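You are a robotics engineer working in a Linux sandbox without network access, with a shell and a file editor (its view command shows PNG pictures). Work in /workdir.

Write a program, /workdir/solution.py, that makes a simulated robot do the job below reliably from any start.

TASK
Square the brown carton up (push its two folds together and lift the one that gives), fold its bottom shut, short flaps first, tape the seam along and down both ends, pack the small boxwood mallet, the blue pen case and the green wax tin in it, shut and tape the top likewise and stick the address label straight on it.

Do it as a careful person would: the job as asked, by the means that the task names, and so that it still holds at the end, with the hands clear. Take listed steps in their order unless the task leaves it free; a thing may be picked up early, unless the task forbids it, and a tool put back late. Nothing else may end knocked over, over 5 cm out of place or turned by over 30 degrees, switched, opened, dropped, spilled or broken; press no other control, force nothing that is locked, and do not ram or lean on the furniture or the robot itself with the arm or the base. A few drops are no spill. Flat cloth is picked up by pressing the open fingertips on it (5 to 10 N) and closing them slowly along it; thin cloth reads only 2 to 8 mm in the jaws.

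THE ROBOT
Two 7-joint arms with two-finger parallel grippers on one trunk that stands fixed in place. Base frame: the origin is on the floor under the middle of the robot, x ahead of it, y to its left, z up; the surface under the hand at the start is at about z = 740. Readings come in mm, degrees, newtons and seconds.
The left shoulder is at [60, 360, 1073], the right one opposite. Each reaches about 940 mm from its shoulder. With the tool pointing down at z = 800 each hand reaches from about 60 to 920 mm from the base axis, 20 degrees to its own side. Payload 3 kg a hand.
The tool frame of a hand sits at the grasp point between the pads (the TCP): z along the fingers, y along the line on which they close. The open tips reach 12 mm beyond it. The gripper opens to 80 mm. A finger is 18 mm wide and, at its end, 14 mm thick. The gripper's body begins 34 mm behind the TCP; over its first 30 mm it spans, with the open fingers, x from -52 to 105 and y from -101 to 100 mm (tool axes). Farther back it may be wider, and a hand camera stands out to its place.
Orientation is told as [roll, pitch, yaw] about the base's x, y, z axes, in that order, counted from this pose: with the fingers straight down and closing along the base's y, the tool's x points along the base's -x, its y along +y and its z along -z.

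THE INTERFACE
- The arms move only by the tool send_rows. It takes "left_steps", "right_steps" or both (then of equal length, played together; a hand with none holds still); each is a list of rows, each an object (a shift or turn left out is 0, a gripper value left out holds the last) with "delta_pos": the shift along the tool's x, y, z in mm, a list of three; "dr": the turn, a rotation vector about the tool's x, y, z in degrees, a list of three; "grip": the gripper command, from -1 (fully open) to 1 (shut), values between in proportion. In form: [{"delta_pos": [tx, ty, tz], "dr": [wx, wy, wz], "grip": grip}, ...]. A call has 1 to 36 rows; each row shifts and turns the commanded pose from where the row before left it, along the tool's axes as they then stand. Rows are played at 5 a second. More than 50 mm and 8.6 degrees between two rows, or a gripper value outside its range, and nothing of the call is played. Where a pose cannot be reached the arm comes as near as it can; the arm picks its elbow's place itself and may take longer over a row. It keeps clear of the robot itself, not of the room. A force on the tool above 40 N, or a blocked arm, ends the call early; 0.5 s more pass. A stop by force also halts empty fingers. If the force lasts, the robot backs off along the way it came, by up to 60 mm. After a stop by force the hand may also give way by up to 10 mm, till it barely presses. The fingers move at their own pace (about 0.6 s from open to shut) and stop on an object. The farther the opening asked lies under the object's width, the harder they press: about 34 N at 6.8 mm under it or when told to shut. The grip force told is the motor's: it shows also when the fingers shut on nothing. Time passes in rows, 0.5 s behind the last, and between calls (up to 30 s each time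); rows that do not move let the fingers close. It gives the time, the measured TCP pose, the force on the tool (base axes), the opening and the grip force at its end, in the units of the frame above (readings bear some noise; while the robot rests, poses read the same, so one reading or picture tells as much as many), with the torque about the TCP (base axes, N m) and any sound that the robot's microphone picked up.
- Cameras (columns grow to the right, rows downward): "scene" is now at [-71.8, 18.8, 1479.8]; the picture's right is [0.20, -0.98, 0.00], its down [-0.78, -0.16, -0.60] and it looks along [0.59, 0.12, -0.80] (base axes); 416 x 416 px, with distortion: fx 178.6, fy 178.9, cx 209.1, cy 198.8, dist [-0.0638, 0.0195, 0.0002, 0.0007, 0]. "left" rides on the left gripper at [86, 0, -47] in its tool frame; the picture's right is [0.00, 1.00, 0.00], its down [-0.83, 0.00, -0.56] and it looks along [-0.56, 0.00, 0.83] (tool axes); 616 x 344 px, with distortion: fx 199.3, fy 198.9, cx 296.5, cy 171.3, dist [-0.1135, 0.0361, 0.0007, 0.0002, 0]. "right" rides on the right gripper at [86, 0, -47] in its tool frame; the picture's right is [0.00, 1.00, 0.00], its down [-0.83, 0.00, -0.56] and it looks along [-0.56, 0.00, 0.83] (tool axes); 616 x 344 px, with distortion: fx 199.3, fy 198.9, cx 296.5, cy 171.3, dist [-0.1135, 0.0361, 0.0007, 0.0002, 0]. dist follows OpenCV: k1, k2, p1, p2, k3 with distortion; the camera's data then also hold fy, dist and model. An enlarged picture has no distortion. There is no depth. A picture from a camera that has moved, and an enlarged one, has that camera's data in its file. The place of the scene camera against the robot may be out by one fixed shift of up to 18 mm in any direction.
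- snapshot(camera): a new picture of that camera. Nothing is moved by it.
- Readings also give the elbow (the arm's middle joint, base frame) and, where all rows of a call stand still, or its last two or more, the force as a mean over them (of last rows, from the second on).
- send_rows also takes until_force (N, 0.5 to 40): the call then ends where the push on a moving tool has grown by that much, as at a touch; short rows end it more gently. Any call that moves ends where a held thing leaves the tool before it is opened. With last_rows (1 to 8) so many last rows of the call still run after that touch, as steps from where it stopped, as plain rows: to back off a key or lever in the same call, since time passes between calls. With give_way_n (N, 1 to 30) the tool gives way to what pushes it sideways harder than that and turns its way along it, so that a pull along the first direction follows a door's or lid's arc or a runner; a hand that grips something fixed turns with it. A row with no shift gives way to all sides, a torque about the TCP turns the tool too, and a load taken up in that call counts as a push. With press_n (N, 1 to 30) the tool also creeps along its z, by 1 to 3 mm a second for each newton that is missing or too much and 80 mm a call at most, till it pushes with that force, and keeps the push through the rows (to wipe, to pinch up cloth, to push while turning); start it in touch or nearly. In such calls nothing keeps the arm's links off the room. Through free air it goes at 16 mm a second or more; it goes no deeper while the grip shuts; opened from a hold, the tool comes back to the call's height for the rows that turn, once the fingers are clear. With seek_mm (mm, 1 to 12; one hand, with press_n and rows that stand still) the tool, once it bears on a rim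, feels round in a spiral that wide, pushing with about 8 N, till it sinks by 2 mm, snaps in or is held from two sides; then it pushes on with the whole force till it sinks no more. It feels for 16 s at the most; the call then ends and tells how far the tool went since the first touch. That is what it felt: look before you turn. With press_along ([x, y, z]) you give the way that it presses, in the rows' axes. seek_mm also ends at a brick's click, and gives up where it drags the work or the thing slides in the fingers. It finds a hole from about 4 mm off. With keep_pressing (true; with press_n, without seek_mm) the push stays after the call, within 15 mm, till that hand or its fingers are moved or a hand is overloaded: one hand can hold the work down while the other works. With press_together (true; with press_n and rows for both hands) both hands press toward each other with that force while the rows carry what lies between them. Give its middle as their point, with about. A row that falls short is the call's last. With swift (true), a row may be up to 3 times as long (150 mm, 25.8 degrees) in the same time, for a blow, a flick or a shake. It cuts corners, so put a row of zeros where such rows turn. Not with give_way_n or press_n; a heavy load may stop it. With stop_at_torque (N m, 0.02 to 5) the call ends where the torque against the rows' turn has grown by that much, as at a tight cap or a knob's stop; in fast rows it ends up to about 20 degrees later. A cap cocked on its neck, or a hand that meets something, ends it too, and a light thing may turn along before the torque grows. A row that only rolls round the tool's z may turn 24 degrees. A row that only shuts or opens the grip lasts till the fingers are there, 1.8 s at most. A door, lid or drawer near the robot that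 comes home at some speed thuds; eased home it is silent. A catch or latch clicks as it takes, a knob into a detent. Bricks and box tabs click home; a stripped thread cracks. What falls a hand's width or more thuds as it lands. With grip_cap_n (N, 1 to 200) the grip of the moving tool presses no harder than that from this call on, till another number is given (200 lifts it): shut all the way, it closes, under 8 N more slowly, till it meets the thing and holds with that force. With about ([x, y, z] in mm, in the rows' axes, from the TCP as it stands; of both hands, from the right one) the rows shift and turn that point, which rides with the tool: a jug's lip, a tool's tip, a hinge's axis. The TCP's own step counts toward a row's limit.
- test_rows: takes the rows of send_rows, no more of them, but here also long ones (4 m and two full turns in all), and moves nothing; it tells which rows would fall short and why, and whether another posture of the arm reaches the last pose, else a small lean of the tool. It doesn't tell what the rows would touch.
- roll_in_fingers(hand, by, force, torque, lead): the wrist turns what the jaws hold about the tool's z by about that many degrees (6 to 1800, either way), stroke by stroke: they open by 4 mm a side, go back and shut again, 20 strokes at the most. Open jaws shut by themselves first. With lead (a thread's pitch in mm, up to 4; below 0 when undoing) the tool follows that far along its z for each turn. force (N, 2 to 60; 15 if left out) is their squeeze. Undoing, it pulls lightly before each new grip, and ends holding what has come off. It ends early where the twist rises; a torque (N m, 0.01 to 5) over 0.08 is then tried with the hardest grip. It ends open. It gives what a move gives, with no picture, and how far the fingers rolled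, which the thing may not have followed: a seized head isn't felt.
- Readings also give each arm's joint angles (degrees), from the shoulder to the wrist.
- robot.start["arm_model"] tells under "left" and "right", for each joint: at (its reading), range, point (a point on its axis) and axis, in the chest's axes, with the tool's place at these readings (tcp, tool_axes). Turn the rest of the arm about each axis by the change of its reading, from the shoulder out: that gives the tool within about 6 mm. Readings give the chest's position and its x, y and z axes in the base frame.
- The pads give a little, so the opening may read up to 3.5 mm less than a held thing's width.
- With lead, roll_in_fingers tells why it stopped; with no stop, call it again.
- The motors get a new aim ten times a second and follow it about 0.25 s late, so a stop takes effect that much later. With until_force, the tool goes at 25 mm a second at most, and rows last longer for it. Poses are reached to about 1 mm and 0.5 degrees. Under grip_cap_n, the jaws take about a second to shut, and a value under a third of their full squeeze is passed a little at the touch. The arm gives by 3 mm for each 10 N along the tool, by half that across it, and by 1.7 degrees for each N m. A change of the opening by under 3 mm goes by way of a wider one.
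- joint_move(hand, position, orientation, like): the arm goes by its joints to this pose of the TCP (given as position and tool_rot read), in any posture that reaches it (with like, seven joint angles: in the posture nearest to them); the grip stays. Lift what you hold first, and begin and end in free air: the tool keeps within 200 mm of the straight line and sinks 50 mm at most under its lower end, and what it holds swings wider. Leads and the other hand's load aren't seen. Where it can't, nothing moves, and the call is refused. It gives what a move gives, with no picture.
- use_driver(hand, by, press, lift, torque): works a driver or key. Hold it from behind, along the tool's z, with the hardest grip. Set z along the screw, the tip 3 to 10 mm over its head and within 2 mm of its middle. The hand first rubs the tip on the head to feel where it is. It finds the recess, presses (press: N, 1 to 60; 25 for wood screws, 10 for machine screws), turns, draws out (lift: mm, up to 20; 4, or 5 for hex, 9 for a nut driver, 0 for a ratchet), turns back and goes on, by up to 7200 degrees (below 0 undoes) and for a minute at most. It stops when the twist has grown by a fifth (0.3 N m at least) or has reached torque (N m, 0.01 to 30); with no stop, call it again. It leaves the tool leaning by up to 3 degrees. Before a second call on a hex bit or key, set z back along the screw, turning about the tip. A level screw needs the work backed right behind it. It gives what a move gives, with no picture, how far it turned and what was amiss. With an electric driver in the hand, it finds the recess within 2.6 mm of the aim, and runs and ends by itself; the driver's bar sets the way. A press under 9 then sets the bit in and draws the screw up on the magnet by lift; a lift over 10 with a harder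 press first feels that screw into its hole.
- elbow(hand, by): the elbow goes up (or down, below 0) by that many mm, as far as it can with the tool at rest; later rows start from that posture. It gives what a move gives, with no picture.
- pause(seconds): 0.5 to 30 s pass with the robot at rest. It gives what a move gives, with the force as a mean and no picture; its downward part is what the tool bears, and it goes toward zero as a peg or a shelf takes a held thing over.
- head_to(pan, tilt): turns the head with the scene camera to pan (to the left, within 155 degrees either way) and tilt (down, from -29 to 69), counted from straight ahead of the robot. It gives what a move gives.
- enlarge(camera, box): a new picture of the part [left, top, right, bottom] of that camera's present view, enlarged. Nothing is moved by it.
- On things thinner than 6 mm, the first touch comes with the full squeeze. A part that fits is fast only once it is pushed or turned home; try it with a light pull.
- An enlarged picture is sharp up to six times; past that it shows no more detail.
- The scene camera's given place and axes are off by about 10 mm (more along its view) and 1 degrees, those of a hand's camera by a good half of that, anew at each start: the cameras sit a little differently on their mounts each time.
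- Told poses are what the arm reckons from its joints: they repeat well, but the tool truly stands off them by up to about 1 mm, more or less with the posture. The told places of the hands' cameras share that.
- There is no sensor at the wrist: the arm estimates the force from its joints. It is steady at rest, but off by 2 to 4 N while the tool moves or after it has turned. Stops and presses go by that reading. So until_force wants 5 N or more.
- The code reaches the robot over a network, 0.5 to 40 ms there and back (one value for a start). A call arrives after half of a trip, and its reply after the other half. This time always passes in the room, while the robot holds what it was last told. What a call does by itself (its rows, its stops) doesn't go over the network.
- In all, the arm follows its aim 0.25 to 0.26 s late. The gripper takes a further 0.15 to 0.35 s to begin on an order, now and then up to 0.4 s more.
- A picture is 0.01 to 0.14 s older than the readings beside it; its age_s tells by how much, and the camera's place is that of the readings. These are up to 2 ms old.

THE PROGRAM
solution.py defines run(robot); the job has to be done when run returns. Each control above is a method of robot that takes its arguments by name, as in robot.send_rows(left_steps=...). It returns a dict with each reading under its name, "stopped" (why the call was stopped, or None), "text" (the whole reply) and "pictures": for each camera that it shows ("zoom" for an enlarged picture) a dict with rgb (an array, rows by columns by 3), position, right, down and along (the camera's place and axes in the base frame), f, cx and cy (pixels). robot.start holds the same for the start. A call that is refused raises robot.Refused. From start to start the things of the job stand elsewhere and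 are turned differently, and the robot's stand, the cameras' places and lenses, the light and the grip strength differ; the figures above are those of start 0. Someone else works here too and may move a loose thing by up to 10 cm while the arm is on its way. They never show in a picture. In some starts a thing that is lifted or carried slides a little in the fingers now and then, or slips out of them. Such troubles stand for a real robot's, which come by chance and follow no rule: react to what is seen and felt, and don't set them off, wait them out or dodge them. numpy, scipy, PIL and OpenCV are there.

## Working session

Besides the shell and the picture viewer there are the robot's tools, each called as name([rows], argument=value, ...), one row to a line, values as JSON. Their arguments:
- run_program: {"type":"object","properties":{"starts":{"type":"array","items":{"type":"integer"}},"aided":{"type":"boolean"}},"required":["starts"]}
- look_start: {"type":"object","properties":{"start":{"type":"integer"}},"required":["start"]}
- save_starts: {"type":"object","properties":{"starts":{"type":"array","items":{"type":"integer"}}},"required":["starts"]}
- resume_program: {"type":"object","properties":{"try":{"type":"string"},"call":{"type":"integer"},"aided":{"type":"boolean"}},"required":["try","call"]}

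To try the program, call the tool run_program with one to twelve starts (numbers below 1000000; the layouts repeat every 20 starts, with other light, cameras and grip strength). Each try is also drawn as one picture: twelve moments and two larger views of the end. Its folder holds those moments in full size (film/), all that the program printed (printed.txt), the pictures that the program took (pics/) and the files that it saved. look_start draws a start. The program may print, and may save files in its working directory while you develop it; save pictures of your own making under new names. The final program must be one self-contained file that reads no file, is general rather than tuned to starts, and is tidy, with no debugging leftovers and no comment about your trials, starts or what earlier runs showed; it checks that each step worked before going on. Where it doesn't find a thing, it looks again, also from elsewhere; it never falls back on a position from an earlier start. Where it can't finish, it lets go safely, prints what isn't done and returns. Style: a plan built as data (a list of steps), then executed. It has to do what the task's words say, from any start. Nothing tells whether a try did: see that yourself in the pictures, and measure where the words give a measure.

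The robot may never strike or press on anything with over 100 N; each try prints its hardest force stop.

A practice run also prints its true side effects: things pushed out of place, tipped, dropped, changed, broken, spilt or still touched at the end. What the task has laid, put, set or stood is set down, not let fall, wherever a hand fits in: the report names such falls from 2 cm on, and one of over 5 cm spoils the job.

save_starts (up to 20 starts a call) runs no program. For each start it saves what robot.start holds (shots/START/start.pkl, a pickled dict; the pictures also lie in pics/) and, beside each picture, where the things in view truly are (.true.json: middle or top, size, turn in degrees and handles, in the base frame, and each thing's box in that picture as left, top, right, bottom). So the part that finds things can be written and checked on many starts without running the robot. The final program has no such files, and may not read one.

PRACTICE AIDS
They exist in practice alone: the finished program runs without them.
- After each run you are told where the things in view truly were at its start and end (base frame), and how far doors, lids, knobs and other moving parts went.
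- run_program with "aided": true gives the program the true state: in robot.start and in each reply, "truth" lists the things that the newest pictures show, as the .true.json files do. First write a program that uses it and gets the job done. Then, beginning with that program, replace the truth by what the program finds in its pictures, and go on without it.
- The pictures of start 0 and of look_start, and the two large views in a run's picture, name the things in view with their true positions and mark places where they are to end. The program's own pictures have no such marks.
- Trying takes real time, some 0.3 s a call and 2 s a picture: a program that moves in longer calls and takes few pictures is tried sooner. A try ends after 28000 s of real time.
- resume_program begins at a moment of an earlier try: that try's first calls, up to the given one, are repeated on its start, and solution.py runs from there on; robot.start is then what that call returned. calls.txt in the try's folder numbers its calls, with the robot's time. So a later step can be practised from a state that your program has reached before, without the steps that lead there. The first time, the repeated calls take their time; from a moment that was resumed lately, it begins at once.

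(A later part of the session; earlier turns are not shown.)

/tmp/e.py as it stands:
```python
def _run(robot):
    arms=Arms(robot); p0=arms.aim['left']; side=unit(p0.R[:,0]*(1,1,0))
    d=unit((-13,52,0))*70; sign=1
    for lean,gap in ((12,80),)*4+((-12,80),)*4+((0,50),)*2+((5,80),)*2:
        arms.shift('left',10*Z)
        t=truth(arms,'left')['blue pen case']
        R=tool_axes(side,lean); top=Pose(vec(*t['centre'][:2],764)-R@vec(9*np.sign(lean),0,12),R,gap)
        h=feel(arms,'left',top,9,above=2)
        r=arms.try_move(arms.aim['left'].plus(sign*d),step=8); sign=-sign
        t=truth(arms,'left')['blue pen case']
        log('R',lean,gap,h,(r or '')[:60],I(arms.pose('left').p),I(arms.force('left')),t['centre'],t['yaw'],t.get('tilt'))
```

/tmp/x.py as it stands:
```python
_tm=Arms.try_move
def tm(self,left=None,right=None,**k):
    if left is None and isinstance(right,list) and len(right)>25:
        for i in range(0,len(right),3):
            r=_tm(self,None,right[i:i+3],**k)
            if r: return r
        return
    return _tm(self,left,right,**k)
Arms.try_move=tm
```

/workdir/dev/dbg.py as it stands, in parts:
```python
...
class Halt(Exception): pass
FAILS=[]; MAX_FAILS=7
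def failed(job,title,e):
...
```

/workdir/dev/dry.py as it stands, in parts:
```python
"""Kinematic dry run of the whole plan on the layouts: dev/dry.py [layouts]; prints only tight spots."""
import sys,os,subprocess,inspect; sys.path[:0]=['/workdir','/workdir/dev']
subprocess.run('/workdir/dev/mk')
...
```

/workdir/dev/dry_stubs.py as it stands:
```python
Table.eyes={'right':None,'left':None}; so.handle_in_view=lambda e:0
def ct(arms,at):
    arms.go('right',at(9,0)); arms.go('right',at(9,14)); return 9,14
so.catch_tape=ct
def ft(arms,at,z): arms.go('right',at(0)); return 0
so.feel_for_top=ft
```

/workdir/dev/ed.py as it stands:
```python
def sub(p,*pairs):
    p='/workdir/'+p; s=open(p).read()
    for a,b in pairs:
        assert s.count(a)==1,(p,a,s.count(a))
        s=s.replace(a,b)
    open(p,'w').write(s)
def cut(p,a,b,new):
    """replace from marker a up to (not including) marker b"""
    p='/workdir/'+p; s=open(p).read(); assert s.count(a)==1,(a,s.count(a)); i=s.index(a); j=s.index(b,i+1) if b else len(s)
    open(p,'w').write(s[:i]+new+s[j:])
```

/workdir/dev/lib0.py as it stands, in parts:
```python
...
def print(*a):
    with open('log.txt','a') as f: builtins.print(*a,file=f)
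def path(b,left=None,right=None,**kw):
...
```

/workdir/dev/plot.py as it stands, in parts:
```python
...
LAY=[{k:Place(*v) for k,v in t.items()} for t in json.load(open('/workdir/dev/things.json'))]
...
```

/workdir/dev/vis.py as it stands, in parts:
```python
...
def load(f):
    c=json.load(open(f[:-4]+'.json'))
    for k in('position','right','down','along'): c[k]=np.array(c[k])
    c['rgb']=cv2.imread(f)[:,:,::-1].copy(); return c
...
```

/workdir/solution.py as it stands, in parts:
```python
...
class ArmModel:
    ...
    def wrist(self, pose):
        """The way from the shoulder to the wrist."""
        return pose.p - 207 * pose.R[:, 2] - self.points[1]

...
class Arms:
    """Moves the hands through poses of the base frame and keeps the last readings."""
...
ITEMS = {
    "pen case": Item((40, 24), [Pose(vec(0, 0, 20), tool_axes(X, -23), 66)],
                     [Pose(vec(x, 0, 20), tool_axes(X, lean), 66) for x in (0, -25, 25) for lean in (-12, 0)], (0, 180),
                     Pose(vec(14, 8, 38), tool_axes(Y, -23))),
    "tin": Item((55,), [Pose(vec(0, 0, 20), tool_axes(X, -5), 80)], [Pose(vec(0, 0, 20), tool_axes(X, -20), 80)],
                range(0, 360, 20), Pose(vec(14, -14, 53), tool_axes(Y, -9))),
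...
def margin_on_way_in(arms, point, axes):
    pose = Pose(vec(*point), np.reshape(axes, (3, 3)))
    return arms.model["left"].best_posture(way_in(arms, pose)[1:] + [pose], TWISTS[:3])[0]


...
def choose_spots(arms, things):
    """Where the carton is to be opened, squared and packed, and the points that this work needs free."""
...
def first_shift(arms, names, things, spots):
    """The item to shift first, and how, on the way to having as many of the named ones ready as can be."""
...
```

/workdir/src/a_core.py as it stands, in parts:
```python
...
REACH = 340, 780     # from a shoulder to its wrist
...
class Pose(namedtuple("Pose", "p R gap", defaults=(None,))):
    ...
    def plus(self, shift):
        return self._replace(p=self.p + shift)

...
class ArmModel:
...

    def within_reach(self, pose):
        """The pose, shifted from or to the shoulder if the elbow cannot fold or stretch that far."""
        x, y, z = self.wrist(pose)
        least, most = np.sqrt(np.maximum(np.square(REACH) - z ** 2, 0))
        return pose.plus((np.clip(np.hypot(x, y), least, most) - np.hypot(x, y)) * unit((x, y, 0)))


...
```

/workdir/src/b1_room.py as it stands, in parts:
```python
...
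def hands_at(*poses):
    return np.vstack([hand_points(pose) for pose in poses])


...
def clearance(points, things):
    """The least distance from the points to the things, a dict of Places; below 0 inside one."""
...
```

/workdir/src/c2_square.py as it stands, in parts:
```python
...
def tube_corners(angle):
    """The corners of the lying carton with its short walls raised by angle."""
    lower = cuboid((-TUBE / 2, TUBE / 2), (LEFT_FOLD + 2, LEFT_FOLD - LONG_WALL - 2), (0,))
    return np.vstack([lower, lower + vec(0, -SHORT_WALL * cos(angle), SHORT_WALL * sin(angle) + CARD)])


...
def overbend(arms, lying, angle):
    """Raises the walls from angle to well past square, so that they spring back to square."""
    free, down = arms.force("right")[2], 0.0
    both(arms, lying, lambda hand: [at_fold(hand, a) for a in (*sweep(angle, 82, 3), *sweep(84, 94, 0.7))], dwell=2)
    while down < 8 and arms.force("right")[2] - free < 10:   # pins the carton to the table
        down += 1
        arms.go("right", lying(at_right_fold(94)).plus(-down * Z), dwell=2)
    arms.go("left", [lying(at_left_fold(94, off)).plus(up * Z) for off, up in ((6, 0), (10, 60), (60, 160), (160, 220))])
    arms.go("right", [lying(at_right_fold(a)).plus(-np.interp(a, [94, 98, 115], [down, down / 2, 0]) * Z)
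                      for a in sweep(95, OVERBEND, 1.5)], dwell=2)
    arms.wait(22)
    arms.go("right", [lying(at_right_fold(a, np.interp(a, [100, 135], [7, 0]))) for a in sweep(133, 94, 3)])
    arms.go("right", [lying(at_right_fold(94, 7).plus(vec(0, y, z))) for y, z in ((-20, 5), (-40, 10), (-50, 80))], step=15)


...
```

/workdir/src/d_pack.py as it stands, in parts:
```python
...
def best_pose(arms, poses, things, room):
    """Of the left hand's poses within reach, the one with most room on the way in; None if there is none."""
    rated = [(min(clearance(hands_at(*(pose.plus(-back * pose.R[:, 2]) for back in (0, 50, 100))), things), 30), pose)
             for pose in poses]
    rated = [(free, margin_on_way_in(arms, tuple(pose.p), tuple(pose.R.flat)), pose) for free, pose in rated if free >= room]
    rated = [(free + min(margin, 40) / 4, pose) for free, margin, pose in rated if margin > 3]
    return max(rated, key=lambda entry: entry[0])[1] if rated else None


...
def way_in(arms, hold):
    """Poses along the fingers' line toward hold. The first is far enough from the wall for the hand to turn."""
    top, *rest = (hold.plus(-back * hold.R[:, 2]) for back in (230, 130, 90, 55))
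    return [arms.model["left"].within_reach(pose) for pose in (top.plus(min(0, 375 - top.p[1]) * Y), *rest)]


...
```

```bash
cd /workdir && sed -i 's|lower = cuboid((-TUBE / 2, TUBE / 2), |lower = cuboid((-TUBE / 2, TUBE / 2 + 3), |' src/c2_square.py && dev/resume 078_start6 'square' 'stand' /tmp/x.py; sed 's/ [a-z][a-z]:-\?[0-9]*//g' runs/078_start11/log.txt | awk '/== pack the mallet/{k=1} k' | head -36 | cut -c1-170; grep "shift\|spots" runs/078_start11/log.txt
```

```text
call 61
== pack the mallet
  states 0.42 0.90 0.79 0.23 0.37 (-50, 0) 0.00
  seen box (477,41,-1) 0.90 moved [0.1,0.1,-0.0] err [0.6,0.3,0.2]
  seen mallet (282,281,89) 0.87 moved [-0.0,-0.1,0.0] err [-0.3,0.7,-0.3]
328 hover t634 l[331,122,999] F[0,1,1] g70 
329 swing t636 l[330,122,1000] F[1,2,0] g70 q[-6,-54,58,163,46,48,-80] 
330 swing t637 l[330,122,1000] F[1,2,0] g70 q[-6,-54,58,163,46,48,-79] 
331 come_to t639 l[374,137,894] F[1,-1,4] g70 stopped in row 6 (left hand): the force on the tool passed its limit at 40 N (the readings are from after the stop); the com
FAIL pack the mallet Failed('stopped in row 6 (left hand): the force on the tool passed its limit at 40 N (the readings are from after the stop); the commanded pose is no
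332 let_go t640 l[374,137,894] F[1,-1,2] g80 r[420,-350,1119] F[2,-1,0] g80 
333 let_go t642 l[367,137,944] F[2,0,2] g80 r[420,-350,1168] F[1,-1,0] g80 
334 hover t644 l[367,137,1036] F[1,0,2] g80 
335 hover t645 l[420,350,1120] F[0,-1,1] g80 r[420,-350,1119] F[2,0,2] g80 
336 swing t647 l[421,350,1120] F[0,1,0] g80 q[3,-36,-1,145,0,70,-85] 
  states 0.44 0.90 0.79 0.22 0.24 (-50, 0) 0.00
  seen box (477,41,-1) 0.90 moved [-0.1,0.1,0.1] err [0.5,0.3,0.2]
  seen mallet (282,281,89) 0.87 moved [0.0,-0.0,0.0] err [-0.3,0.7,-0.3]
340 hover t651 l[330,122,1000] F[0,1,1] g70 
341 swing t652 l[330,122,1000] F[0,0,0] g70 q[-6,-54,58,163,46,49,-79] 
342 swing t653 l[330,122,1000] F[-1,0,0] g70 q[-6,-54,58,163,46,49,-79] 
343 come_to t655 l[379,136,892] F[2,-1,-1] g70 C[477,127,792]y-1t90 stopped in row 6 (left hand): the force on the tool passed its limit at 56 N (the readings are from af
FAIL pack the mallet Failed('stopped in row 6 (left hand): the force on the tool passed its limit at 56 N (the readings are from after the stop); the commanded pose is no
344 let_go t656 l[378,137,893] F[0,-1,0] g80 r[420,-350,1120] F[2,-1,1] g80 
345 let_go t658 l[371,137,942] F[0,0,0] g80 r[420,-350,1169] F[2,-2,-2] g80 
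346 hover t660 l[370,138,1036] F[0,0,0] g80 
347 hover t662 l[418,349,1122] F[0,-1,1] g80 r[418,-350,1120] F[3,0,0] g80 
348 swing t664 l[420,349,1120] F[0,-1,0] g80 q[3,-36,-1,145,0,70,-85] 
  states 0.45 0.89 0.79 0.22 0.24 (-50, 0) 0.00
  seen box (475,41,-1) 0.89 moved [-2.0,-0.1,-0.3] err [-0.5,0.3,-0.1]
  seen mallet (282,281,89) 0.87 moved [0.0,0.0,-0.0] err [-0.3,0.7,-0.3]
352 hover t667 l[329,123,1000] F[0,0,0] g70 
353 swing t669 l[330,121,1000] F[-1,0,0] g70 q[-6,-54,58,163,46,49,-80] 
354 swing t670 l[330,121,1000] F[-1,0,0] g70 q[-6,-54,58,163,46,49,-79] 
355 come_to t672 l[384,154,833] F[-1,1,16] g70 C[471,126,792]y-2t88 
  confirm yellow [6.8,-0.4,-3.2] 0.68
357 take t676 l[298,230,781] F[1,-3,1] g70 C[465,119,792]y5t90 stopped in row 14 (left hand): the force on the tool passed its limit at 40 N (the readings are from after 
  spots (340,-80,10) (420,-110,0) (480,40,0)
  shift tin carry (627,93,-0) (768,292,-0)
  shift pen case carry (441,261,60) (402,353,45)
```

resume_program(try="078_start6", call=61, aided=true)

```text
start 6: the program ran to its end; ended at 215 s after 71 calls; force stops 0; side effects: none; picture: runs/082_start6/film.png
truly, at the start (base frame, mm): brown carton middle [533.0, -31.0, 742.0], turned -25.0 degrees; small boxwood mallet middle [385.0, 246.0, 765.0], turned 5.0 degrees; brown carton inside top [514.0, -72.0, 828.0], turned -25.0 degrees; blue pen case middle [628.0, 242.0, 752.0], turned -80.0 degrees; green wax tin middle [520.0, 198.0, 752.0], turned -81.0 degrees; address label middle [738.0, 172.0, 815.0], turned -108.0 degrees; brown carton left top flap middle [539.0, 65.0, 749.0], turned to 0.0 degrees (shut 90.0, open 0.0); brown carton front top flap middle [573.0, 54.0, 742.0], turned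 to 0.0 degrees (shut 90.0, open 0.0); label feeder middle [763.0, 164.0, 777.0], turned -108.0 degrees; brown carton left bottom flap middle [463.0, -98.0, 749.0], turned to 0.0 degrees (shut 90.0, open 0.0); brown carton front bottom flap middle [493.0, -116.0, 742.0], turned to 0.0 degrees (shut 90.0, open 0.0); brown carton back bottom flap middle [647.0, -188.0, 752.0], turned to 0.0 degrees (shut 90.0, open 0.0); brown carton left wall middle [501.0, -16.0, 749.0], turned to 2.0 degrees (shut 90.0, open 0.0); brown carton back wall middle [687.0, -103.0, 752.0], turned to 178.0 degrees (shut 90.0, open 0.0); brown carton back top flap middle [727.0, -18.0, 752.0], turned to 0.0 degrees (shut 90.0, open 0.0); blue tape gun middle [611.0, -395.0, 769.0], turned 7.0 degrees
truly, at the end (base frame, mm): brown carton middle [540.0, 74.0, 876.0], turned -172.0 degrees; small boxwood mallet middle [385.0, 246.0, 765.0], turned 5.0 degrees; brown carton inside top [552.0, -12.0, 921.0], turned -172.0 degrees; blue pen case middle [641.0, 285.0, 752.0], turned -80.0 degrees; green wax tin middle [539.0, 239.0, 752.0], turned -81.0 degrees; address label middle [738.0, 172.0, 815.0], turned -108.0 degrees; brown carton back bottom flap middle [556.0, -100.0, 970.0], turned to -1.2 degrees (shut 90.0, open 0.0); brown carton front bottom flap middle [540.0, 74.0, 970.0], turned to 0.1 degrees (shut 90.0, open 0.0); brown carton right bottom flap middle [427.0, -30.0, 966.0], turned to 0.0 degrees (shut 90.0, open 0.0); brown carton back wall middle [556.0, -99.0, 876.0], turned to 93.1 degrees (shut 90.0, open 0.0); brown carton right wall middle [427.0, -30.0, 876.0], turned to 86.9 degrees (shut 90.0, open 0.0); blue tape gun middle [611.0, -395.0, 769.0], turned 7.0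 degrees; brown carton back top flap middle [556.0, -99.0, 783.0], turned to 0.0 degrees (shut 90.0, open 0.0)
truly, parts that move: brown carton left top flap turns from 90 (shut) to 0 (open) degrees: 0 at the start, 0 to 0.4 on the way, 0.3 at the end; brown carton front top flap turns from 90 (shut) to 0 (open) degrees: 0 at the start, 0 to 1.5 on the way, 1.4 at the end; brown carton left bottom flap turns from 90 (shut) to 0 (open) degrees: 0 at the start, 0 to 0 on the way, 0 at the end; brown carton front bottom flap turns from 90 (shut) to 0 (open) degrees: 0 at the start, 0 to 0.1 on the way, 0.1 at the end; brown carton back bottom flap turns from 90 (shut) to 0 (open) degrees: 0 at the start, -2.8 to 0.3 on the way, -1.2 at the end; brown carton left wall turns from 90 (shut) to 0 (open) degrees: 2 at the start, 2 to 135 on the way, 86.9 at the end; brown carton back wall turns from 90 (shut) to 0 (open) degrees: 178 at the start, 45 to 178 on the way, 93.1 at the end; brown carton back top flap turns from 90 (shut) to 0 (open) degrees: 0 at the start, 0 to 0 on the way, 0 at the end
```

```bash
cd /workdir && sed 's/ g60//g' runs/082_start6/log.txt | grep "overbend\|tube\|FAIL\|seen box" | cut -c1-110
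```

```text
110 overbend t174 rF[0,-3,6] C[490,-44,742]y-91t0 
  tube (489,-129,-1) 94 0.88
  tube (489,-129,-0) 94 0.89
  seen box (547,-15,9) 0.93 moved [-2.9,-4.7,0.5] err [-5.0,-2.9,0.5]
```

```bash
cd /workdir && sed 's/ g60//g' runs/082_start6/log.txt | awk '$1>=92 && $1<=112' | cut -c1-100; cat > /tmp/ed1.py <<'E'
import sys; sys.path.insert(0,'/workdir/dev')
from ed import *
sub('src/a_core.py',('''    def within_reach(self, pose):''','''    def within_reach(self, pose, nearest=REACH[0]):'''),
('np.square(REACH) - z','np.square([nearest, REACH[1]]) - z'))
sub('src/d_pack.py',
('''    return [arms.model["left"].within_reach(pose) for pose in (top.plus(min(0, 375 - top.p[1]) * Y), *rest)]
''','''    return list(map(arms.model["left"].within_reach, (top.plus(min(0, 375 - top.p[1]) * Y), *rest), (340, 315, 295, 280)))
'''),
('''    rated = [(min(clearance(hands_at(*(pose.plus(-back * pose.R[:, 2]) for back in (0, 50, 100))), things), 30), pose)
             for pose in poses]
''','''    rated = [(min(clearance(hands_at(*way_in(arms, pose)[1:], pose), things), 30), pose) for pose in poses]
'''))
E
python3 /tmp/ed1.py; cat dev/dry dev/dry.py | head -70
```

```text
92 tm t120 l[464,106,755] F[1,5,1] r[484,-290,854] F[1,-7,2] lw:37 
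93 tm t123 l[489,76,755] F[1,4,-3] r[492,-321,854] F[-1,-3,2] C[490,-55,742]y-90t0 
94 tm t130 l[490,128,788] F[2,4,2] r[492,-179,883] F[0,-7,4] C[491,-49,742]y-90t0 lw:91 
95 tm t131 r[492,-179,883] F[0,-7,6] 
96 tm t132 r[492,-178,883] F[-1,-7,8] 
97 tm t134 r[492,-178,883] F[-3,-6,10] 
98 tm t135 lF[2,6,2] r[493,-178,883] F[-3,-7,13] lw:92 
99 tm t137 l[489,287,1008] F[1,0,-1] rF[-2,-3,12] 
100 tm t139 r[493,-166,882] F[-1,-2,12] lw:97 
101 tm t140 r[493,-155,879] F[1,-3,6] C[491,-48,742]y-90t0 lw:102 
102 tm t142 r[493,-144,878] F[0,-2,7] C[490,-48,742]y-90t0 lw:107 
103 tm t143 r[493,-131,878] F[0,-1,4] lw:112 
104 tm t145 r[493,-118,878] F[0,-3,3] lw:117 
105 tm t146 r[493,-107,875] F[0,-2,4] lw:120 
106 tm t148 r[493,-98,867] F[0,-2,4] lw:126 
107 tm t149 r[494,-90,859] F[0,-2,4] C[490,-47,742]y-91t0 lw:130 
108 tm t151 r[493,-85,850] F[0,-3,4] lw:134 
109 tm t152 r[494,-83,849] F[-1,-4,7] C[490,-45,742]y-91t0 lw:135 
110 overbend t174 rF[0,-3,6] C[490,-44,742]y-91t0 
111 tm t178 r[492,-184,889] F[0,-2,2] lw:95 
112 tm t180 r[492,-234,969] F[0,-2,2] 
#!/bin/bash
cd /workdir; OMP_NUM_THREADS=1 python3 dev/dry.py "$@" 2>&1 | stdbuf -oL cut -c1-${W:-500}
"""Kinematic dry run of the whole plan on the layouts: dev/dry.py [layouts]; prints only tight spots."""
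import sys,os,subprocess,inspect; sys.path[:0]=['/workdir','/workdir/dev']
subprocess.run('/workdir/dev/mk')
from plot import *
from kin import ARM,S,Rot,spheres,arm_gap
import solution as so
from multiprocessing import Pool
SKIP=('_send','try_move','move','go','shift','grip','both','wait','call','swing','turn_wrist','set_elbow','hover','note','send_rows','joint_move','grasp')
class Fake:
    class Refused(Exception): pass
    def __init__(s):
        s.q={h:np.array(S[h+'_joint angles'],float) for h in HANDS}; s.cmd={h:ARM[h].fk(s.q[h])[:2] for h in s.q}; s.t=0; s.bad={}; s.g=dict(left=80,right=80)
        s.start={**s.reply(),'arm_model':S['arm_model']}
    def reply(s):
        r={'stopped':None,'text':'heard: snap','clock':s.t,'chest position':[0,0,1073],'chest axes':np.eye(3).tolist()}
        for h,q in s.q.items():
            p,R=s.cmd[h]
            r.update({h+'_position':p,h+'_tool_rot':Rot.from_matrix(R@FINGERS_DOWN).as_euler('xyz',degrees=True),h+'_wrist_force':[0,0,2*s.t],h+'_finger_gap':s.g[h],h+'_joint angles':q})
        return r
    def where(s):
        fn=[f for f in inspect.stack(0)[1:] if f.function not in SKIP]
        return f'{s.title}/{fn[0].function}+{fn[0].lineno-fn[0].frame.f_code.co_firstlineno}'
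    def note(s,fn,hands,err={}):
        def low(k,v,lim):
            if v<lim and v<s.bad.get((fn.split('+')[0],k),(1e9,))[0]: s.bad[fn.split('+')[0],k]=v,fn.split('+')[1]
        low('gap',arm_gap(s.q['left'],s.q['right']),18); th=s.job.things
        for h in hands:
            q=s.q[h]; m=ARM[h].margin(q); p,R,P,A=ARM[h].fk(q)
            low(f'{h[0]}J{m.argmin()+1}',m.min(),3); low(h[0]+'miss',-err.get(h,0),-1); low(h[0]+'straight',q[3],33)
            if h=='left': low('elbow',393-P[3][1],4)
            B=spheres(h,q)[30:]
            for n in('table','leaflet'): low(h[0]+n,min(clearance(B[B[:,3]==r,:3],{n:th[n]})-r for r in set(B[:,3])-{60,25,30}),15)
            H=hand_points(Pose(p,R,s.g[h]))
            if 'lay_in' in fn:
                F=s.job.spots.work.at(np.vstack([lattice((x,x),(-85,85),(100,185),10) for x in(-120,120)]+[lattice((-120,120),(y,y),(104,104),5) for y in(-85,85)]))
                B=B[np.isin(B[:,3],(58,45,50,48))]; low('flapsarm',(np.linalg.norm(B[:,None,:3]-F,axis=-1)-B[:,3:]).min(),8); low('flapshand',np.linalg.norm(H[:,None]-F,axis=-1).min(),8)
            for n in th:
                if n in('table','leaflet') or n=='feeder' and 'take_label' not in fn or n=='gun' and 'tape the' not in s.title or n in ITEMS and n not in s.title and 'room' not in s.title[:9]: low(h[0]+'H'+n,clearance(H,{n:th[n]}),5)
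    def send_rows(s,**k):
        fn=s.where(); hs=[h for h in HANDS if h+'_steps' in k]; n=len(k[hs[0]+'_steps'])
        for i in range(n):
            err={}
            for h in hs:
                row=k[h+'_steps'][i]; p,R=s.cmd[h]; s.cmd[h]=p+R@row['delta_pos'],R@Rot.from_rotvec(row['dr'],degrees=True).as_matrix()
                s.q[h],err[h]=ARM[h].ik(s.q[h],*s.cmd[h],it=8); s.g[h]=40*(1-row['grip']) if 'grip' in row else s.g[h]
            if i%3==0 or i==n-1: s.note(fn,hs,err)
        s.t+=n/5+.5
        if VERBOSE and VERBOSE in fn: print(fn.split('/')[1],*[f"{h[0]}{s.cmd[h][0].round()} {s.q[h].round()}" for h in hs],round(arm_gap(s.q['left'],s.q['right'])),flush=True)
        return s.reply()
    def pause(s,seconds): s.t+=seconds; return s.reply()
    def joint_move(s,hand,position,orientation,like):
        R=Rot.from_euler('xyz',orientation,degrees=True).as_matrix()@FINGERS_DOWN; q0=s.q[hand]; fn=s.where()+'j'
        q,e=ARM[hand].ik(like,np.array(position),R)
        if e>2: s.bad[fn.split('+')[0],'refused']=e,fn.split('+')[1]; raise s.Refused
        s.cmd[hand]=np.array(position),R; s.t+=2
        for t in np.linspace(.2,1,5): s.q[hand]=q0+(q-q0)*t; s.note(fn,[hand])
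        if VERBOSE and VERBOSE in fn: print(fn.split('/')[1],hand,q.round(),flush=True)
        return s.reply()
VERBOSE=os.environ.get('V'); ONLY=os.environ.get('ONLY'); import warnings; warnings.simplefilter('ignore'); np.set_printoptions(suppress=True,linewidth=200,formatter={'float':lambda x:'%.0f'%x})
Arms.check_hold=lambda *a:None
Table.sighting=lambda s,p,look,camera=0:Sighting(p,look,None)
Table.locate=lambda s,n,camera=0:s.sighting(s.things[n],None)
def fb(s,rim,*st): s.state=st[0]; s.box=s.sighting(s.box,None); return s.box
Table.find_box=fb; Table.shows_tape=lambda s,rim:s.state==TAPED; Table.wary=False; Table.box=None
Table.find_tube=lambda s,g:(s.sighting(g.moved(y=12),None),94,1)
def lp(s): s.lab=getattr(s,'lab',0)+1; return s.lab>1 and s.table.box
Job.label_place=lp
exec(open('/workdir/dev/dry_stubs.py').read())
```

```bash
cd /workdir && sed -i 's|np.interp(a, \[94, 98, 115\], \[down, down / 2, 0\])|np.interp(a, [94, 100, 125], [down, 0.6 * down, 0])|' src/c2_square.py && sed -i "s/'heard: snap'/'heard: snap, rip'/" dev/dry.py && grep -n "catch\|handle\|feel" dev/dry_stubs.py | cut -c1-150; time W=330 timeout 570 dev/dry 11 2 7 8 15 17 19 9 3 6 0 1
```

```text
1:Table.eyes={'right':None,'left':None}; so.handle_in_view=lambda e:0
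4:so.catch_tape=ct
6:so.feel_for_top=ft
multiprocessing.pool.RemoteTraceback: 
"""
Traceback (most recent call last):
  File "/workdir/dev/dry.py", line 78, in one
    try: step(job,*a)
         ~~~~^^^^^^^^
  File "/workdir/solution.py", line 1801, in tape
    tape_seam(self.arms, box, rim, gun, self.gun_home)
    ~~~~~~~~~^^^^^^^^^^^^^^^^^^^^^^^^^^^^^^^^^^^^^^^^^
  File "/workdir/solution.py", line 1002, in tape_seam
    run_tape(arms, box, rim)
    ~~~~~~~~^^^^^^^^^^^^^^^^
  File "/workdir/solution.py", line 959, in run_tape
    depth, twist = catch_tape(arms, lambda depth, twist: gun(wall - depth, leg, 80, twist), 20)
                   ~~~~~~~~~~^^^^^^^^^^^^^^^^^^^^^^^^^^^^^^^^^^^^^^^^^^^^^^^^^^^^^^^^^^^^^^^^^^
TypeError: ct() takes 2 positional arguments but 3 were given
"""

The above exception was the direct cause of the following exception:

Traceback (most recent call last):
  File "/workdir/dev/dry.py", line 85, in <module>
    for l in Pool(2).imap(one,[int(a) for a in sys.argv[1:]] or range(20)): print(l,flush=True)
             ~~~~~~~~~~~~^^^^^^^^^^^^^^^^^^^^^^^^^^^^^^^^^^^^^^^^^^^^^^^^^
TypeError: ct() takes 2 positional arguments but 3 were given
real	7m59.761s
user	14m2.143s
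sys	0m0.504s
```

```bash
cd /workdir && sed -i '/so.catch_tape=ct/d' dev/dry_stubs.py && sed -n 70,86p dev/dry.py | cut -c1-260; cat dev/plot.py | head -30 | cut -c1-200; cat > /tmp/p.py <<'E'
import sys,time; sys.path[:0]=['/workdir','/workdir/dev']
from plot import *
import solution as so, pickle
class R: start=pickle.load(open('/workdir/shots/0/start.pkl','rb'))
arms=Arms(R); th=dict(LAY[11]); sp=choose_spots(arms,th); print([(p.x,p.y,p.yaw) for p in sp[:3]],{k:(round(p.x),round(p.y),round(p.yaw)) for k,p in th.items()})
it=ITEMS['mallet']
for h in it.holds+it.more_holds:
    p=th['mallet'](h); w=way_in(arms,p)
    print(p.p.round(),round(np.linalg.norm(arms.model['left'].wrist(p))),[round(np.linalg.norm(np.cross(q.p-p.p,p.R[:,2]))) for q in w],round(margin_on_way_in(arms,tuple(p.p),tuple(p.R.flat))),round(clearance(hands_at(*w[1:],p),{'open carton':sp.work})))
E
timeout 200 python3 /tmp/p.py
```

```text
    r=Fake(); job=r.job=Job(r); job.table=Table.__new__(Table); job.things=job.table.things=dict(LAY[i]); job.gun_home=job.things['gun']; r.title='start'; park(job.arms); o=[]
    for title,step,*a in PLAN[1:]:
        r.title=title
        if ONLY and title!='make room' and not any(k in title for k in ONLY.split(',')):
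            job.table.box=job.spots.work
            if 'slide' in title: job.things['flat carton']=job.spots.flat
            if 'square' in title or 'pack' in title: job.things.pop(a[0] if a else 'flat carton')
            continue
        try: step(job,*a)
        except Failed as e: o.append(f'FAIL {title} {e}'); break
    short=lambda fn:''.join(w[:3] for w in fn.split('/')[0].split()[:4] if w!='the')+'/'+fn.split('/')[1]
    last=None
    for (fn,k),(v,line) in r.bad.items(): o.append(('| '+short(fn)+' ')*(fn!=last)+f'{k}={v:.0f}@{line}'); last=fn
    return ' '.join(map(str,[i,*job.spots[:3],'%.0fs'%r.t,*o]))
if __name__=='__main__':
    for l in Pool(2).imap(one,[int(a) for a in sys.argv[1:]] or range(20)): print(l,flush=True)
import sys,json; sys.path[:0]=['/workdir','/workdir/dev']
from solution import *
Place.__repr__=lambda p:f"({p.x:.0f},{p.y:.0f},{p.yaw:.0f})"
LAY=[{k:Place(*v) for k,v in t.items()} for t in json.load(open('/workdir/dev/things.json'))]
S=.36
def px(P): P=np.atleast_2d(P); return np.c_[(600-P[:,1])*S,(1000-P[:,0])*S].round().astype(np.int32)
COL={'pen case':(200,60,0),'tin':(0,150,0),'mallet':(0,190,220),'feeder':(0,0,0),'gun':(255,120,0),'leaflet':(150,150,150),'flat carton':(70,120,180),'open carton':(0,0,255)}
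def draw(im,name,p,col=None,fill=False):
    for x,y,a,b,r,h in SHAPES[name][:1 if name=='leaflet' else 9]:
        pts=[(x+sx*(a-r)+r*cos(t),y+sy*(b-r)+r*sin(t),0) for k,(sx,sy) in enumerate(((1,1),(-1,1),(-1,-1),(1,-1))) for t in range(90*k,90*k+91,30)]
        cv2.polylines(im,[px(p.at(pts))],True,col or COL[name],1,cv2.LINE_AA)
def canvas(i,th):
    im=np.full((int(830*S),int(1180*S),3),255,np.uint8)
    for x in range(200,1001,100): cv2.line(im,*px([(x,600),(x,-600)]).tolist(),(235,235,235)); cv2.putText(im,str(x//100),px((x,598))[0].tolist(),0,.35,(0,0,0))
    for y in range(-500,501,100): cv2.line(im,*px([(100,y),(1000,y)]).tolist(),(235,235,235) if y else (200,200,200))
    t=th['table']; cv2.polylines(im,[px([(1000,t.y),(t.x,t.y),(t.x,-700)])],False,(0,0,0))
    for n,p in th.items():
        if n in COL: draw(im,n,p)
    cv2.putText(im,str(i),(390,20),0,.6,(0,0,255),2); cv2.rectangle(im,(0,0),im.shape[1::-1],(0,0,0))
    return im
def save(ims,cols=4):
    ims=ims+[ims[0]*0]*(-len(ims)%cols); cv2.imwrite('/workdir/view/a.png',np.vstack([np.hstack(ims[i:i+cols]) for i in range(0,len(ims),cols)]))
if __name__=='__main__':
    ims=[]
    for i,th in enumerate(LAY):
        im=canvas(i,th); draw(im,'open carton',Place(545,-10)); ims.append(im)
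    save(ims)
[(340.0, -80.0, 10.0), (420.0, -110.0, 0.0), (470.0, 50.0, 0.0)] {'gun': (459, -406, 15), 'feeder': (562, 294, -17), 'leaflet': (685, -187, 5), 'pen case': (441, 261, 60), 'tin': (627, 93, 0), 'mallet': (282, 281, 88), 'flat carton': (430, -86, 9), 'table': (219, 582, 0)}
[281. 247. 770.] 267 [64, 64, 46, 28] -5 -5
[282. 247. 770.] 320 [0, 0, 0, 0] 4 -6
[280. 247. 770.] 224 [168, 142, 114, 88] 3 -42
[283. 301. 768.] 247 [89, 88, 69, 50] -43 47
[284. 301. 768.] 325 [0, 0, 0, 0] 5 54
[282. 246. 770.] 324 [0, 0, 0, 0] 4 -20
```

```bash
cd /workdir && cat > /tmp/ed1.py <<'E'
import sys; sys.path.insert(0,'/workdir/dev')
from ed import *
sub('src/d_pack.py',
('''things), 30), pose) for pose in poses]
''','''things), 30), pose)
             for pose in poses if 280 < np.linalg.norm(arms.model["left"].wrist(pose)) < REACH[1] + 10]
'''))
E
python3 /tmp/ed1.py; dev/mk; cat > /tmp/p.py <<'E'
import sys,time; sys.path[:0]=['/workdir','/workdir/dev']
from plot import *
import solution as so, pickle
class R: start=pickle.load(open('/workdir/shots/0/start.pkl','rb'))
arms=Arms(R)
ps=so.plan_shift
def p(a,n,t,s,r):
    t0=time.time(); x=ps(a,n,t,s,r); print('  ',n,r,x and (x[0].__name__,x[2]),round(time.time()-t0),flush=True); return x
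so.plan_shift=p
for i in map(int,sys.argv[1:]):
    th=dict(LAY[i]); sp=choose_spots(arms,th); print(i,sp[:3],flush=True)
    first_shift(arms,ITEMS,th,sp)
E
OMP_NUM_THREADS=1 timeout 200 python3 /tmp/p.py 11
```

```text
11 ((340,-80,10), (420,-110,0), (470,50,0))
   mallet 16 ('carry', (325,359,103)) 2
   tin 16 ('carry', (787,314,0)) 3
   pen case 16 ('drag', (453,439,90)) 3
```

```bash
cd /workdir && (W=260 nohup dev/dry > /tmp/dry.txt 2>&1 &) ; sleep 8; rm -rf dev/bak_7; cp -r src dev/bak_7; sed -i 's/MAX_FAILS=7/MAX_FAILS=9/' dev/dbg.py; : > /tmp/e.py; dev/mk /tmp/e.py; python3 -c "import solution"
```

```text
(no output)
```

run_program(starts=[20,21,22,25,27,28,29,31,33,34,36,38], aided=true)

```text
start 20: the program ran to its end; ended at 822 s after 339 calls; force stops 0; side effects: none; picture: runs/083_start20/film.png
truly, at the start (base frame, mm): brown carton middle [410.0, -5.0, 742.0], turned -90.0 degrees; small boxwood mallet middle [299.0, 252.0, 765.0], turned 0.0 degrees; brown carton inside top [365.0, -5.0, 828.0], turned -90.0 degrees; blue pen case middle [463.0, 255.0, 752.0], turned -88.0 degrees; green wax tin middle [385.0, 210.0, 752.0], turned -90.0 degrees; address label middle [570.0, 235.0, 815.0], turned -90.0 degrees; brown carton back top flap middle [504.0, -175.0, 752.0], turned to 0.0 degrees (shut 90.0, open 0.0); label feeder middle [596.0, 235.0, 777.0], turned -90.0 degrees; brown carton front top flap middle [504.0, -5.0, 742.0], turned to 0.0 degrees (shut 90.0, open 0.0); leaflet middle [809.0, -290.0, 873.0], turned -90.0 degrees; brown carton left top flap middle [500.0, 30.0, 749.0], turned to 0.0 degrees (shut 90.0, open 0.0); brown carton back wall middle [410.0, -175.0, 752.0], turned to 178.0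 degrees (shut 90.0, open 0.0); brown carton left wall middle [410.0, 30.0, 749.0], turned to 2.0 degrees (shut 90.0, open 0.0); brown carton back bottom flap middle [316.0, -175.0, 752.0], turned to 0.0 degrees (shut 90.0, open 0.0); blue tape gun middle [419.0, -416.0, 769.0], turned 10.0 degrees; brown carton front bottom flap middle [316.0, -5.0, 742.0], turned to 0.0 degrees (shut 90.0, open 0.0)
truly, at the end (base frame, mm): brown carton middle [529.0, 68.0, 792.0], turned 0.0 degrees; small boxwood mallet middle [299.0, 252.0, 765.0], turned 0.0 degrees; brown carton inside top [529.0, -19.0, 748.0], turned 0.0 degrees; blue pen case middle [463.0, 255.0, 752.0], turned -88.0 degrees; green wax tin middle [385.0, 210.0, 752.0], turned -90.0 degrees; address label middle [570.0, 235.0, 815.0], turned -90.0 degrees; brown carton back top flap middle [530.0, -139.0, 871.0], turned to -50.1 degrees (shut 90.0, open 0.0); blue tape gun middle [419.0, -415.0, 769.0], turned 10.0 degrees; brown carton front top flap middle [529.0, 101.0, 871.0], turned to -49.9 degrees (shut 90.0, open 0.0); label feeder middle [596.0, 235.0, 777.0], turned -90.0 degrees; brown carton left top flap middle [407.0, -19.0, 882.0], turned to -0.0 degrees (shut 90.0, open 0.0); brown carton back wall middle [529.0, -106.0, 792.0], turned to 90.1 degrees (shut 90.0, open 0.0)
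truly, parts that move: brown carton back top flap turns from 90 (shut) to 0 (open) degrees: 0 at the start, -50.1 to 7.8 on the way, -50.1 at the end; brown carton front top flap turns from 90 (shut) to 0 (open) degrees: 0 at the start, -49.9 to 6.7 on the way, -49.9 at the end; brown carton left top flap turns from 90 (shut) to 0 (open) degrees: 0 at the start, 0 to 0 on the way, -0 at the end; brown carton back wall turns from 90 (shut) to 0 (open) degrees: 178 at the start, 45 to 178 on the way, 90.1 at the end; brown carton left wall turns from 90 (shut) to 0 (open) degrees: 2 at the start, 2 to 135 on the way, 89.9 at the end; brown carton back bottom flap turns from 90 (shut) to 0 (open) degrees: 0 at the start, -50.2 to 90.3 on the way, 90 at the end; brown carton front bottom flap turns from 90 (shut) to 0 (open) degrees: 0 at the start, -50.1 to 90.3 on the way, 90.1 at the end; brown carton left bottom flap turns from 90 (shut) to 0 (open) degrees: 0 at the start, 0 to 107.3 on the way, 89.9 at the end
Trouble in 'tape the bottom': stopped in row 18 (right hand): the held thing left the tool; the commanded pose is now the measured one
Trouble in 'pack the pen case': there is no room to take the pen case
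Trouble in 'pack the pen case': there is no room to take the pen case
Trouble in 'pack the pen case': there is no room to take the pen case
Trouble in 'pack the pen case': there is no room to take the pen case
Trouble in 'pack the pen case': there is no room to take the pen case
Trouble in 'pack the pen case': there is no room to take the pen case
Not done: pack the pen case; pack the tin; pack the mallet; fold the short top flaps; fold the long top flaps; tape the top; stick the label on

start 21: the program ran to its end; ended at 1128 s after 614 calls; force stops 4, the hardest at 57 N; side effects: order box front top is still touched; picture: runs/083_start21/film.png
truly, at the start (base frame, mm): brown carton middle [558.0, -3.0, 742.0], turned -95.0 degrees; small boxwood mallet middle [490.0, 254.0, 765.0], turned -1.0 degrees; brown carton inside top [514.0, 1.0, 828.0], turned -95.0 degrees; blue pen case middle [696.0, 211.0, 752.0], turned -95.0 degrees; green wax tin middle [611.0, 173.0, 752.0], turned -71.0 degrees; address label middle [826.0, 132.0, 815.0], turned -80.0 degrees; brown carton back top flap middle [637.0, -181.0, 752.0], turned to 0.0 degrees (shut 90.0, open 0.0); brown carton back wall middle [543.0, -173.0, 752.0], turned to 178.0 degrees (shut 90.0, open 0.0); brown carton front top flap middle [652.0, -12.0, 742.0], turned to 0.0 degrees (shut 90.0, open 0.0); brown carton back bottom flap middle [450.0, -164.0, 752.0], turned to 0.0 degrees (shut 90.0, open 0.0); blue tape gun middle [710.0, -427.0, 769.0], turned 10.0 degrees; brown carton left top flap middle [651.0, 24.0, 749.0], turned to 0.0 degrees (shut 90.0, open 0.0); brown carton left wall middle [561.0, 32.0, 749.0], turned to 2.0 degrees (shut 90.0, open 0.0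); label feeder middle [852.0, 137.0, 777.0], turned -80.0 degrees; leaflet middle [996.0, -268.0, 873.0], turned -87.0 degrees; brown carton front bottom flap middle [465.0, 5.0, 742.0], turned to 0.0 degrees (shut 90.0, open 0.0)
truly, at the end (base frame, mm): brown carton middle [567.0, 81.0, 792.0], turned -1.0 degrees; small boxwood mallet middle [553.0, 38.0, 779.0], turned -93.0 degrees; brown carton inside top [564.0, -6.0, 748.0], turned -1.0 degrees; blue pen case middle [579.0, 0.0, 755.0], turned 88.0 degrees; green wax tin middle [578.0, -18.0, 779.0], turned -163.0 degrees; address label middle [826.0, 132.0, 815.0], turned -80.0 degrees; label feeder middle [852.0, 137.0, 777.0], turned -80.0 degrees; brown carton right top flap middle [643.0, -8.0, 839.0], turned to 89.9 degrees (shut 90.0, open 0.0); brown carton right wall middle [686.0, -9.0, 792.0], turned to 89.9 degrees (shut 90.0, open 0.0); brown carton front top flap middle [566.0, 38.0, 843.0], turned to 90.2 degrees (shut 90.0, open 0.0); brown carton right bottom flap middle [643.0, -8.0, 745.0], turned to 89.7 degrees (shut 90.0, open 0.0); brown carton back top flap middle [564.0, -50.0, 843.0], turned to 90.1 degrees (shut 90.0, open 0.0); brown carton front bottom flap middle [566.0, 37.0, 742.0], turned to 90.0 degrees (shut 90.0, open 0.0); brown carton left top flap middle [486.0, -4.0, 839.0], turned to 89.9 degrees (shut 90.0, open 0.0); brown carton back bottom flap middle [564.0, -50.0, 742.0], turned to 90.0 degrees (shut 90.0, open 0.0); brown carton back wall middle [562.0, -93.0, 792.0], turned to 90.1 degrees (shut 90.0, open 0.0)
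truly, parts that move: brown carton back top flap turns from 90 (shut) to 0 (open) degrees: 0 at the start, -49.7 to 90.3 on the way, 90.1 at the end; brown carton back wall turns from 90 (shut) to 0 (open) degrees: 178 at the start, 45 to 178 on the way, 90.1 at the end; brown carton front top flap turns from 90 (shut) to 0 (open) degrees: 0 at the start, -55 to 90.3 on the way, 90.2 at the end; brown carton back bottom flap turns from 90 (shut) to 0 (open) degrees: 0 at the start, -49.8 to 90.3 on the way, 90 at the end; brown carton left top flap turns from 90 (shut) to 0 (open) degrees: 0 at the start, 0 to 105.8 on the way, 89.9 at the end; brown carton left wall turns from 90 (shut) to 0 (open) degrees: 2 at the start, 2 to 135 on the way, 89.9 at the end; brown carton front bottom flap turns from 90 (shut) to 0 (open) degrees: 0 at the start, -49.8 to 90.3 on the way, 90 at the end; brown carton left bottom flap turns from 90 (shut) to 0 (open) degrees: 0 at the start, 0 to 108.5 on the way, 89.7 at the end
Trouble in 'pack the pen case': it is no longer where it was seen
Trouble in 'pack the pen case': it is no longer where it was seen
Trouble in 'pack the pen case': it is no longer where it was seen
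Trouble in 'pack the pen case': it is no longer where it was seen
Trouble in 'pack the pen case': it is no longer where it was seen
Trouble in 'stick the label on': stopped in row 5 (left hand): the force on the tool passed its limit at 40 N (the readings are from after the stop); the commanded pose is now the measured one
Trouble in 'stick the label on': stopped in row 5 (left hand): the force on the tool passed its limit at 46 N (the readings are from after the stop); the commanded pose is now the measured one
Trouble in 'stick the label on': stopped in row 5 (left hand): the force on the tool passed its limit at 57 N (the readings are from after the stop); the commanded pose is now the measured one

start 22: the program ran to its end; ended at 1025 s after 512 calls; force stops 0; side effects: none; picture: runs/083_start22/film.png
truly, at the start (base frame, mm): small boxwood mallet middle [290.0, 345.0, 765.0], turned -11.0 degrees; brown carton inside top [329.0, 93.0, 828.0], turned -85.0 degrees; blue pen case middle [497.0, 493.0, 752.0], turned -22.0 degrees; green wax tin middle [430.0, 314.0, 752.0], turned -117.0 degrees; address label middle [549.0, 287.0, 815.0], turned -105.0 degrees; brown carton back top flap middle [481.0, -65.0, 752.0], turned to 0.0 degrees (shut 90.0, open 0.0); brown carton front top flap middle [467.0, 104.0, 742.0], turned to 0.0 degrees (shut 90.0, open 0.0); brown carton left top flap middle [460.0, 139.0, 749.0], turned to 0.0 degrees (shut 90.0, open 0.0); brown carton back wall middle [387.0, -73.0, 752.0], turned to 178.0 degrees (shut 90.0, open 0.0); leaflet middle [800.0, -191.0, 873.0], turned -85.0 degrees; brown carton left wall middle [371.0, 132.0, 749.0], turned to 2.0 degrees (shut 90.0, open 0.0); label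 feeder middle [574.0, 280.0, 777.0], turned -105.0 degrees; brown carton back bottom flap middle [294.0, -80.0, 752.0], turned to 0.0 degrees (shut 90.0, open 0.0); blue tape gun middle [463.0, -309.0, 769.0], turned 8.0 degrees; brown carton left bottom flap middle [281.0, 124.0, 749.0], turned to 0.0 degrees (shut 90.0, open 0.0); brown carton front bottom flap middle [280.0, 89.0, 742.0], turned to 0.0 degrees (shut 90.0, open 0.0)
truly, at the end (base frame, mm): brown carton middle [492.0, 125.0, 792.0], turned -3.0 degrees; address label middle [488.0, 83.0, 845.0], turned -93.0 degrees; blue tape gun middle [465.0, -309.0, 769.0], turned 9.0 degrees; label feeder middle [574.0, 280.0, 777.0], turned -105.0 degrees; brown carton front top flap middle [490.0, 82.0, 843.0], turned to 90.2 degrees (shut 90.0, open 0.0); brown carton left top flap middle [410.0, 42.0, 839.0], turned to 89.9 degrees (shut 90.0, open 0.0); brown carton right top flap middle [567.0, 34.0, 839.0], turned to 89.9 degrees (shut 90.0, open 0.0); brown carton back top flap middle [487.0, -5.0, 843.0], turned to 90.0 degrees (shut 90.0, open 0.0)
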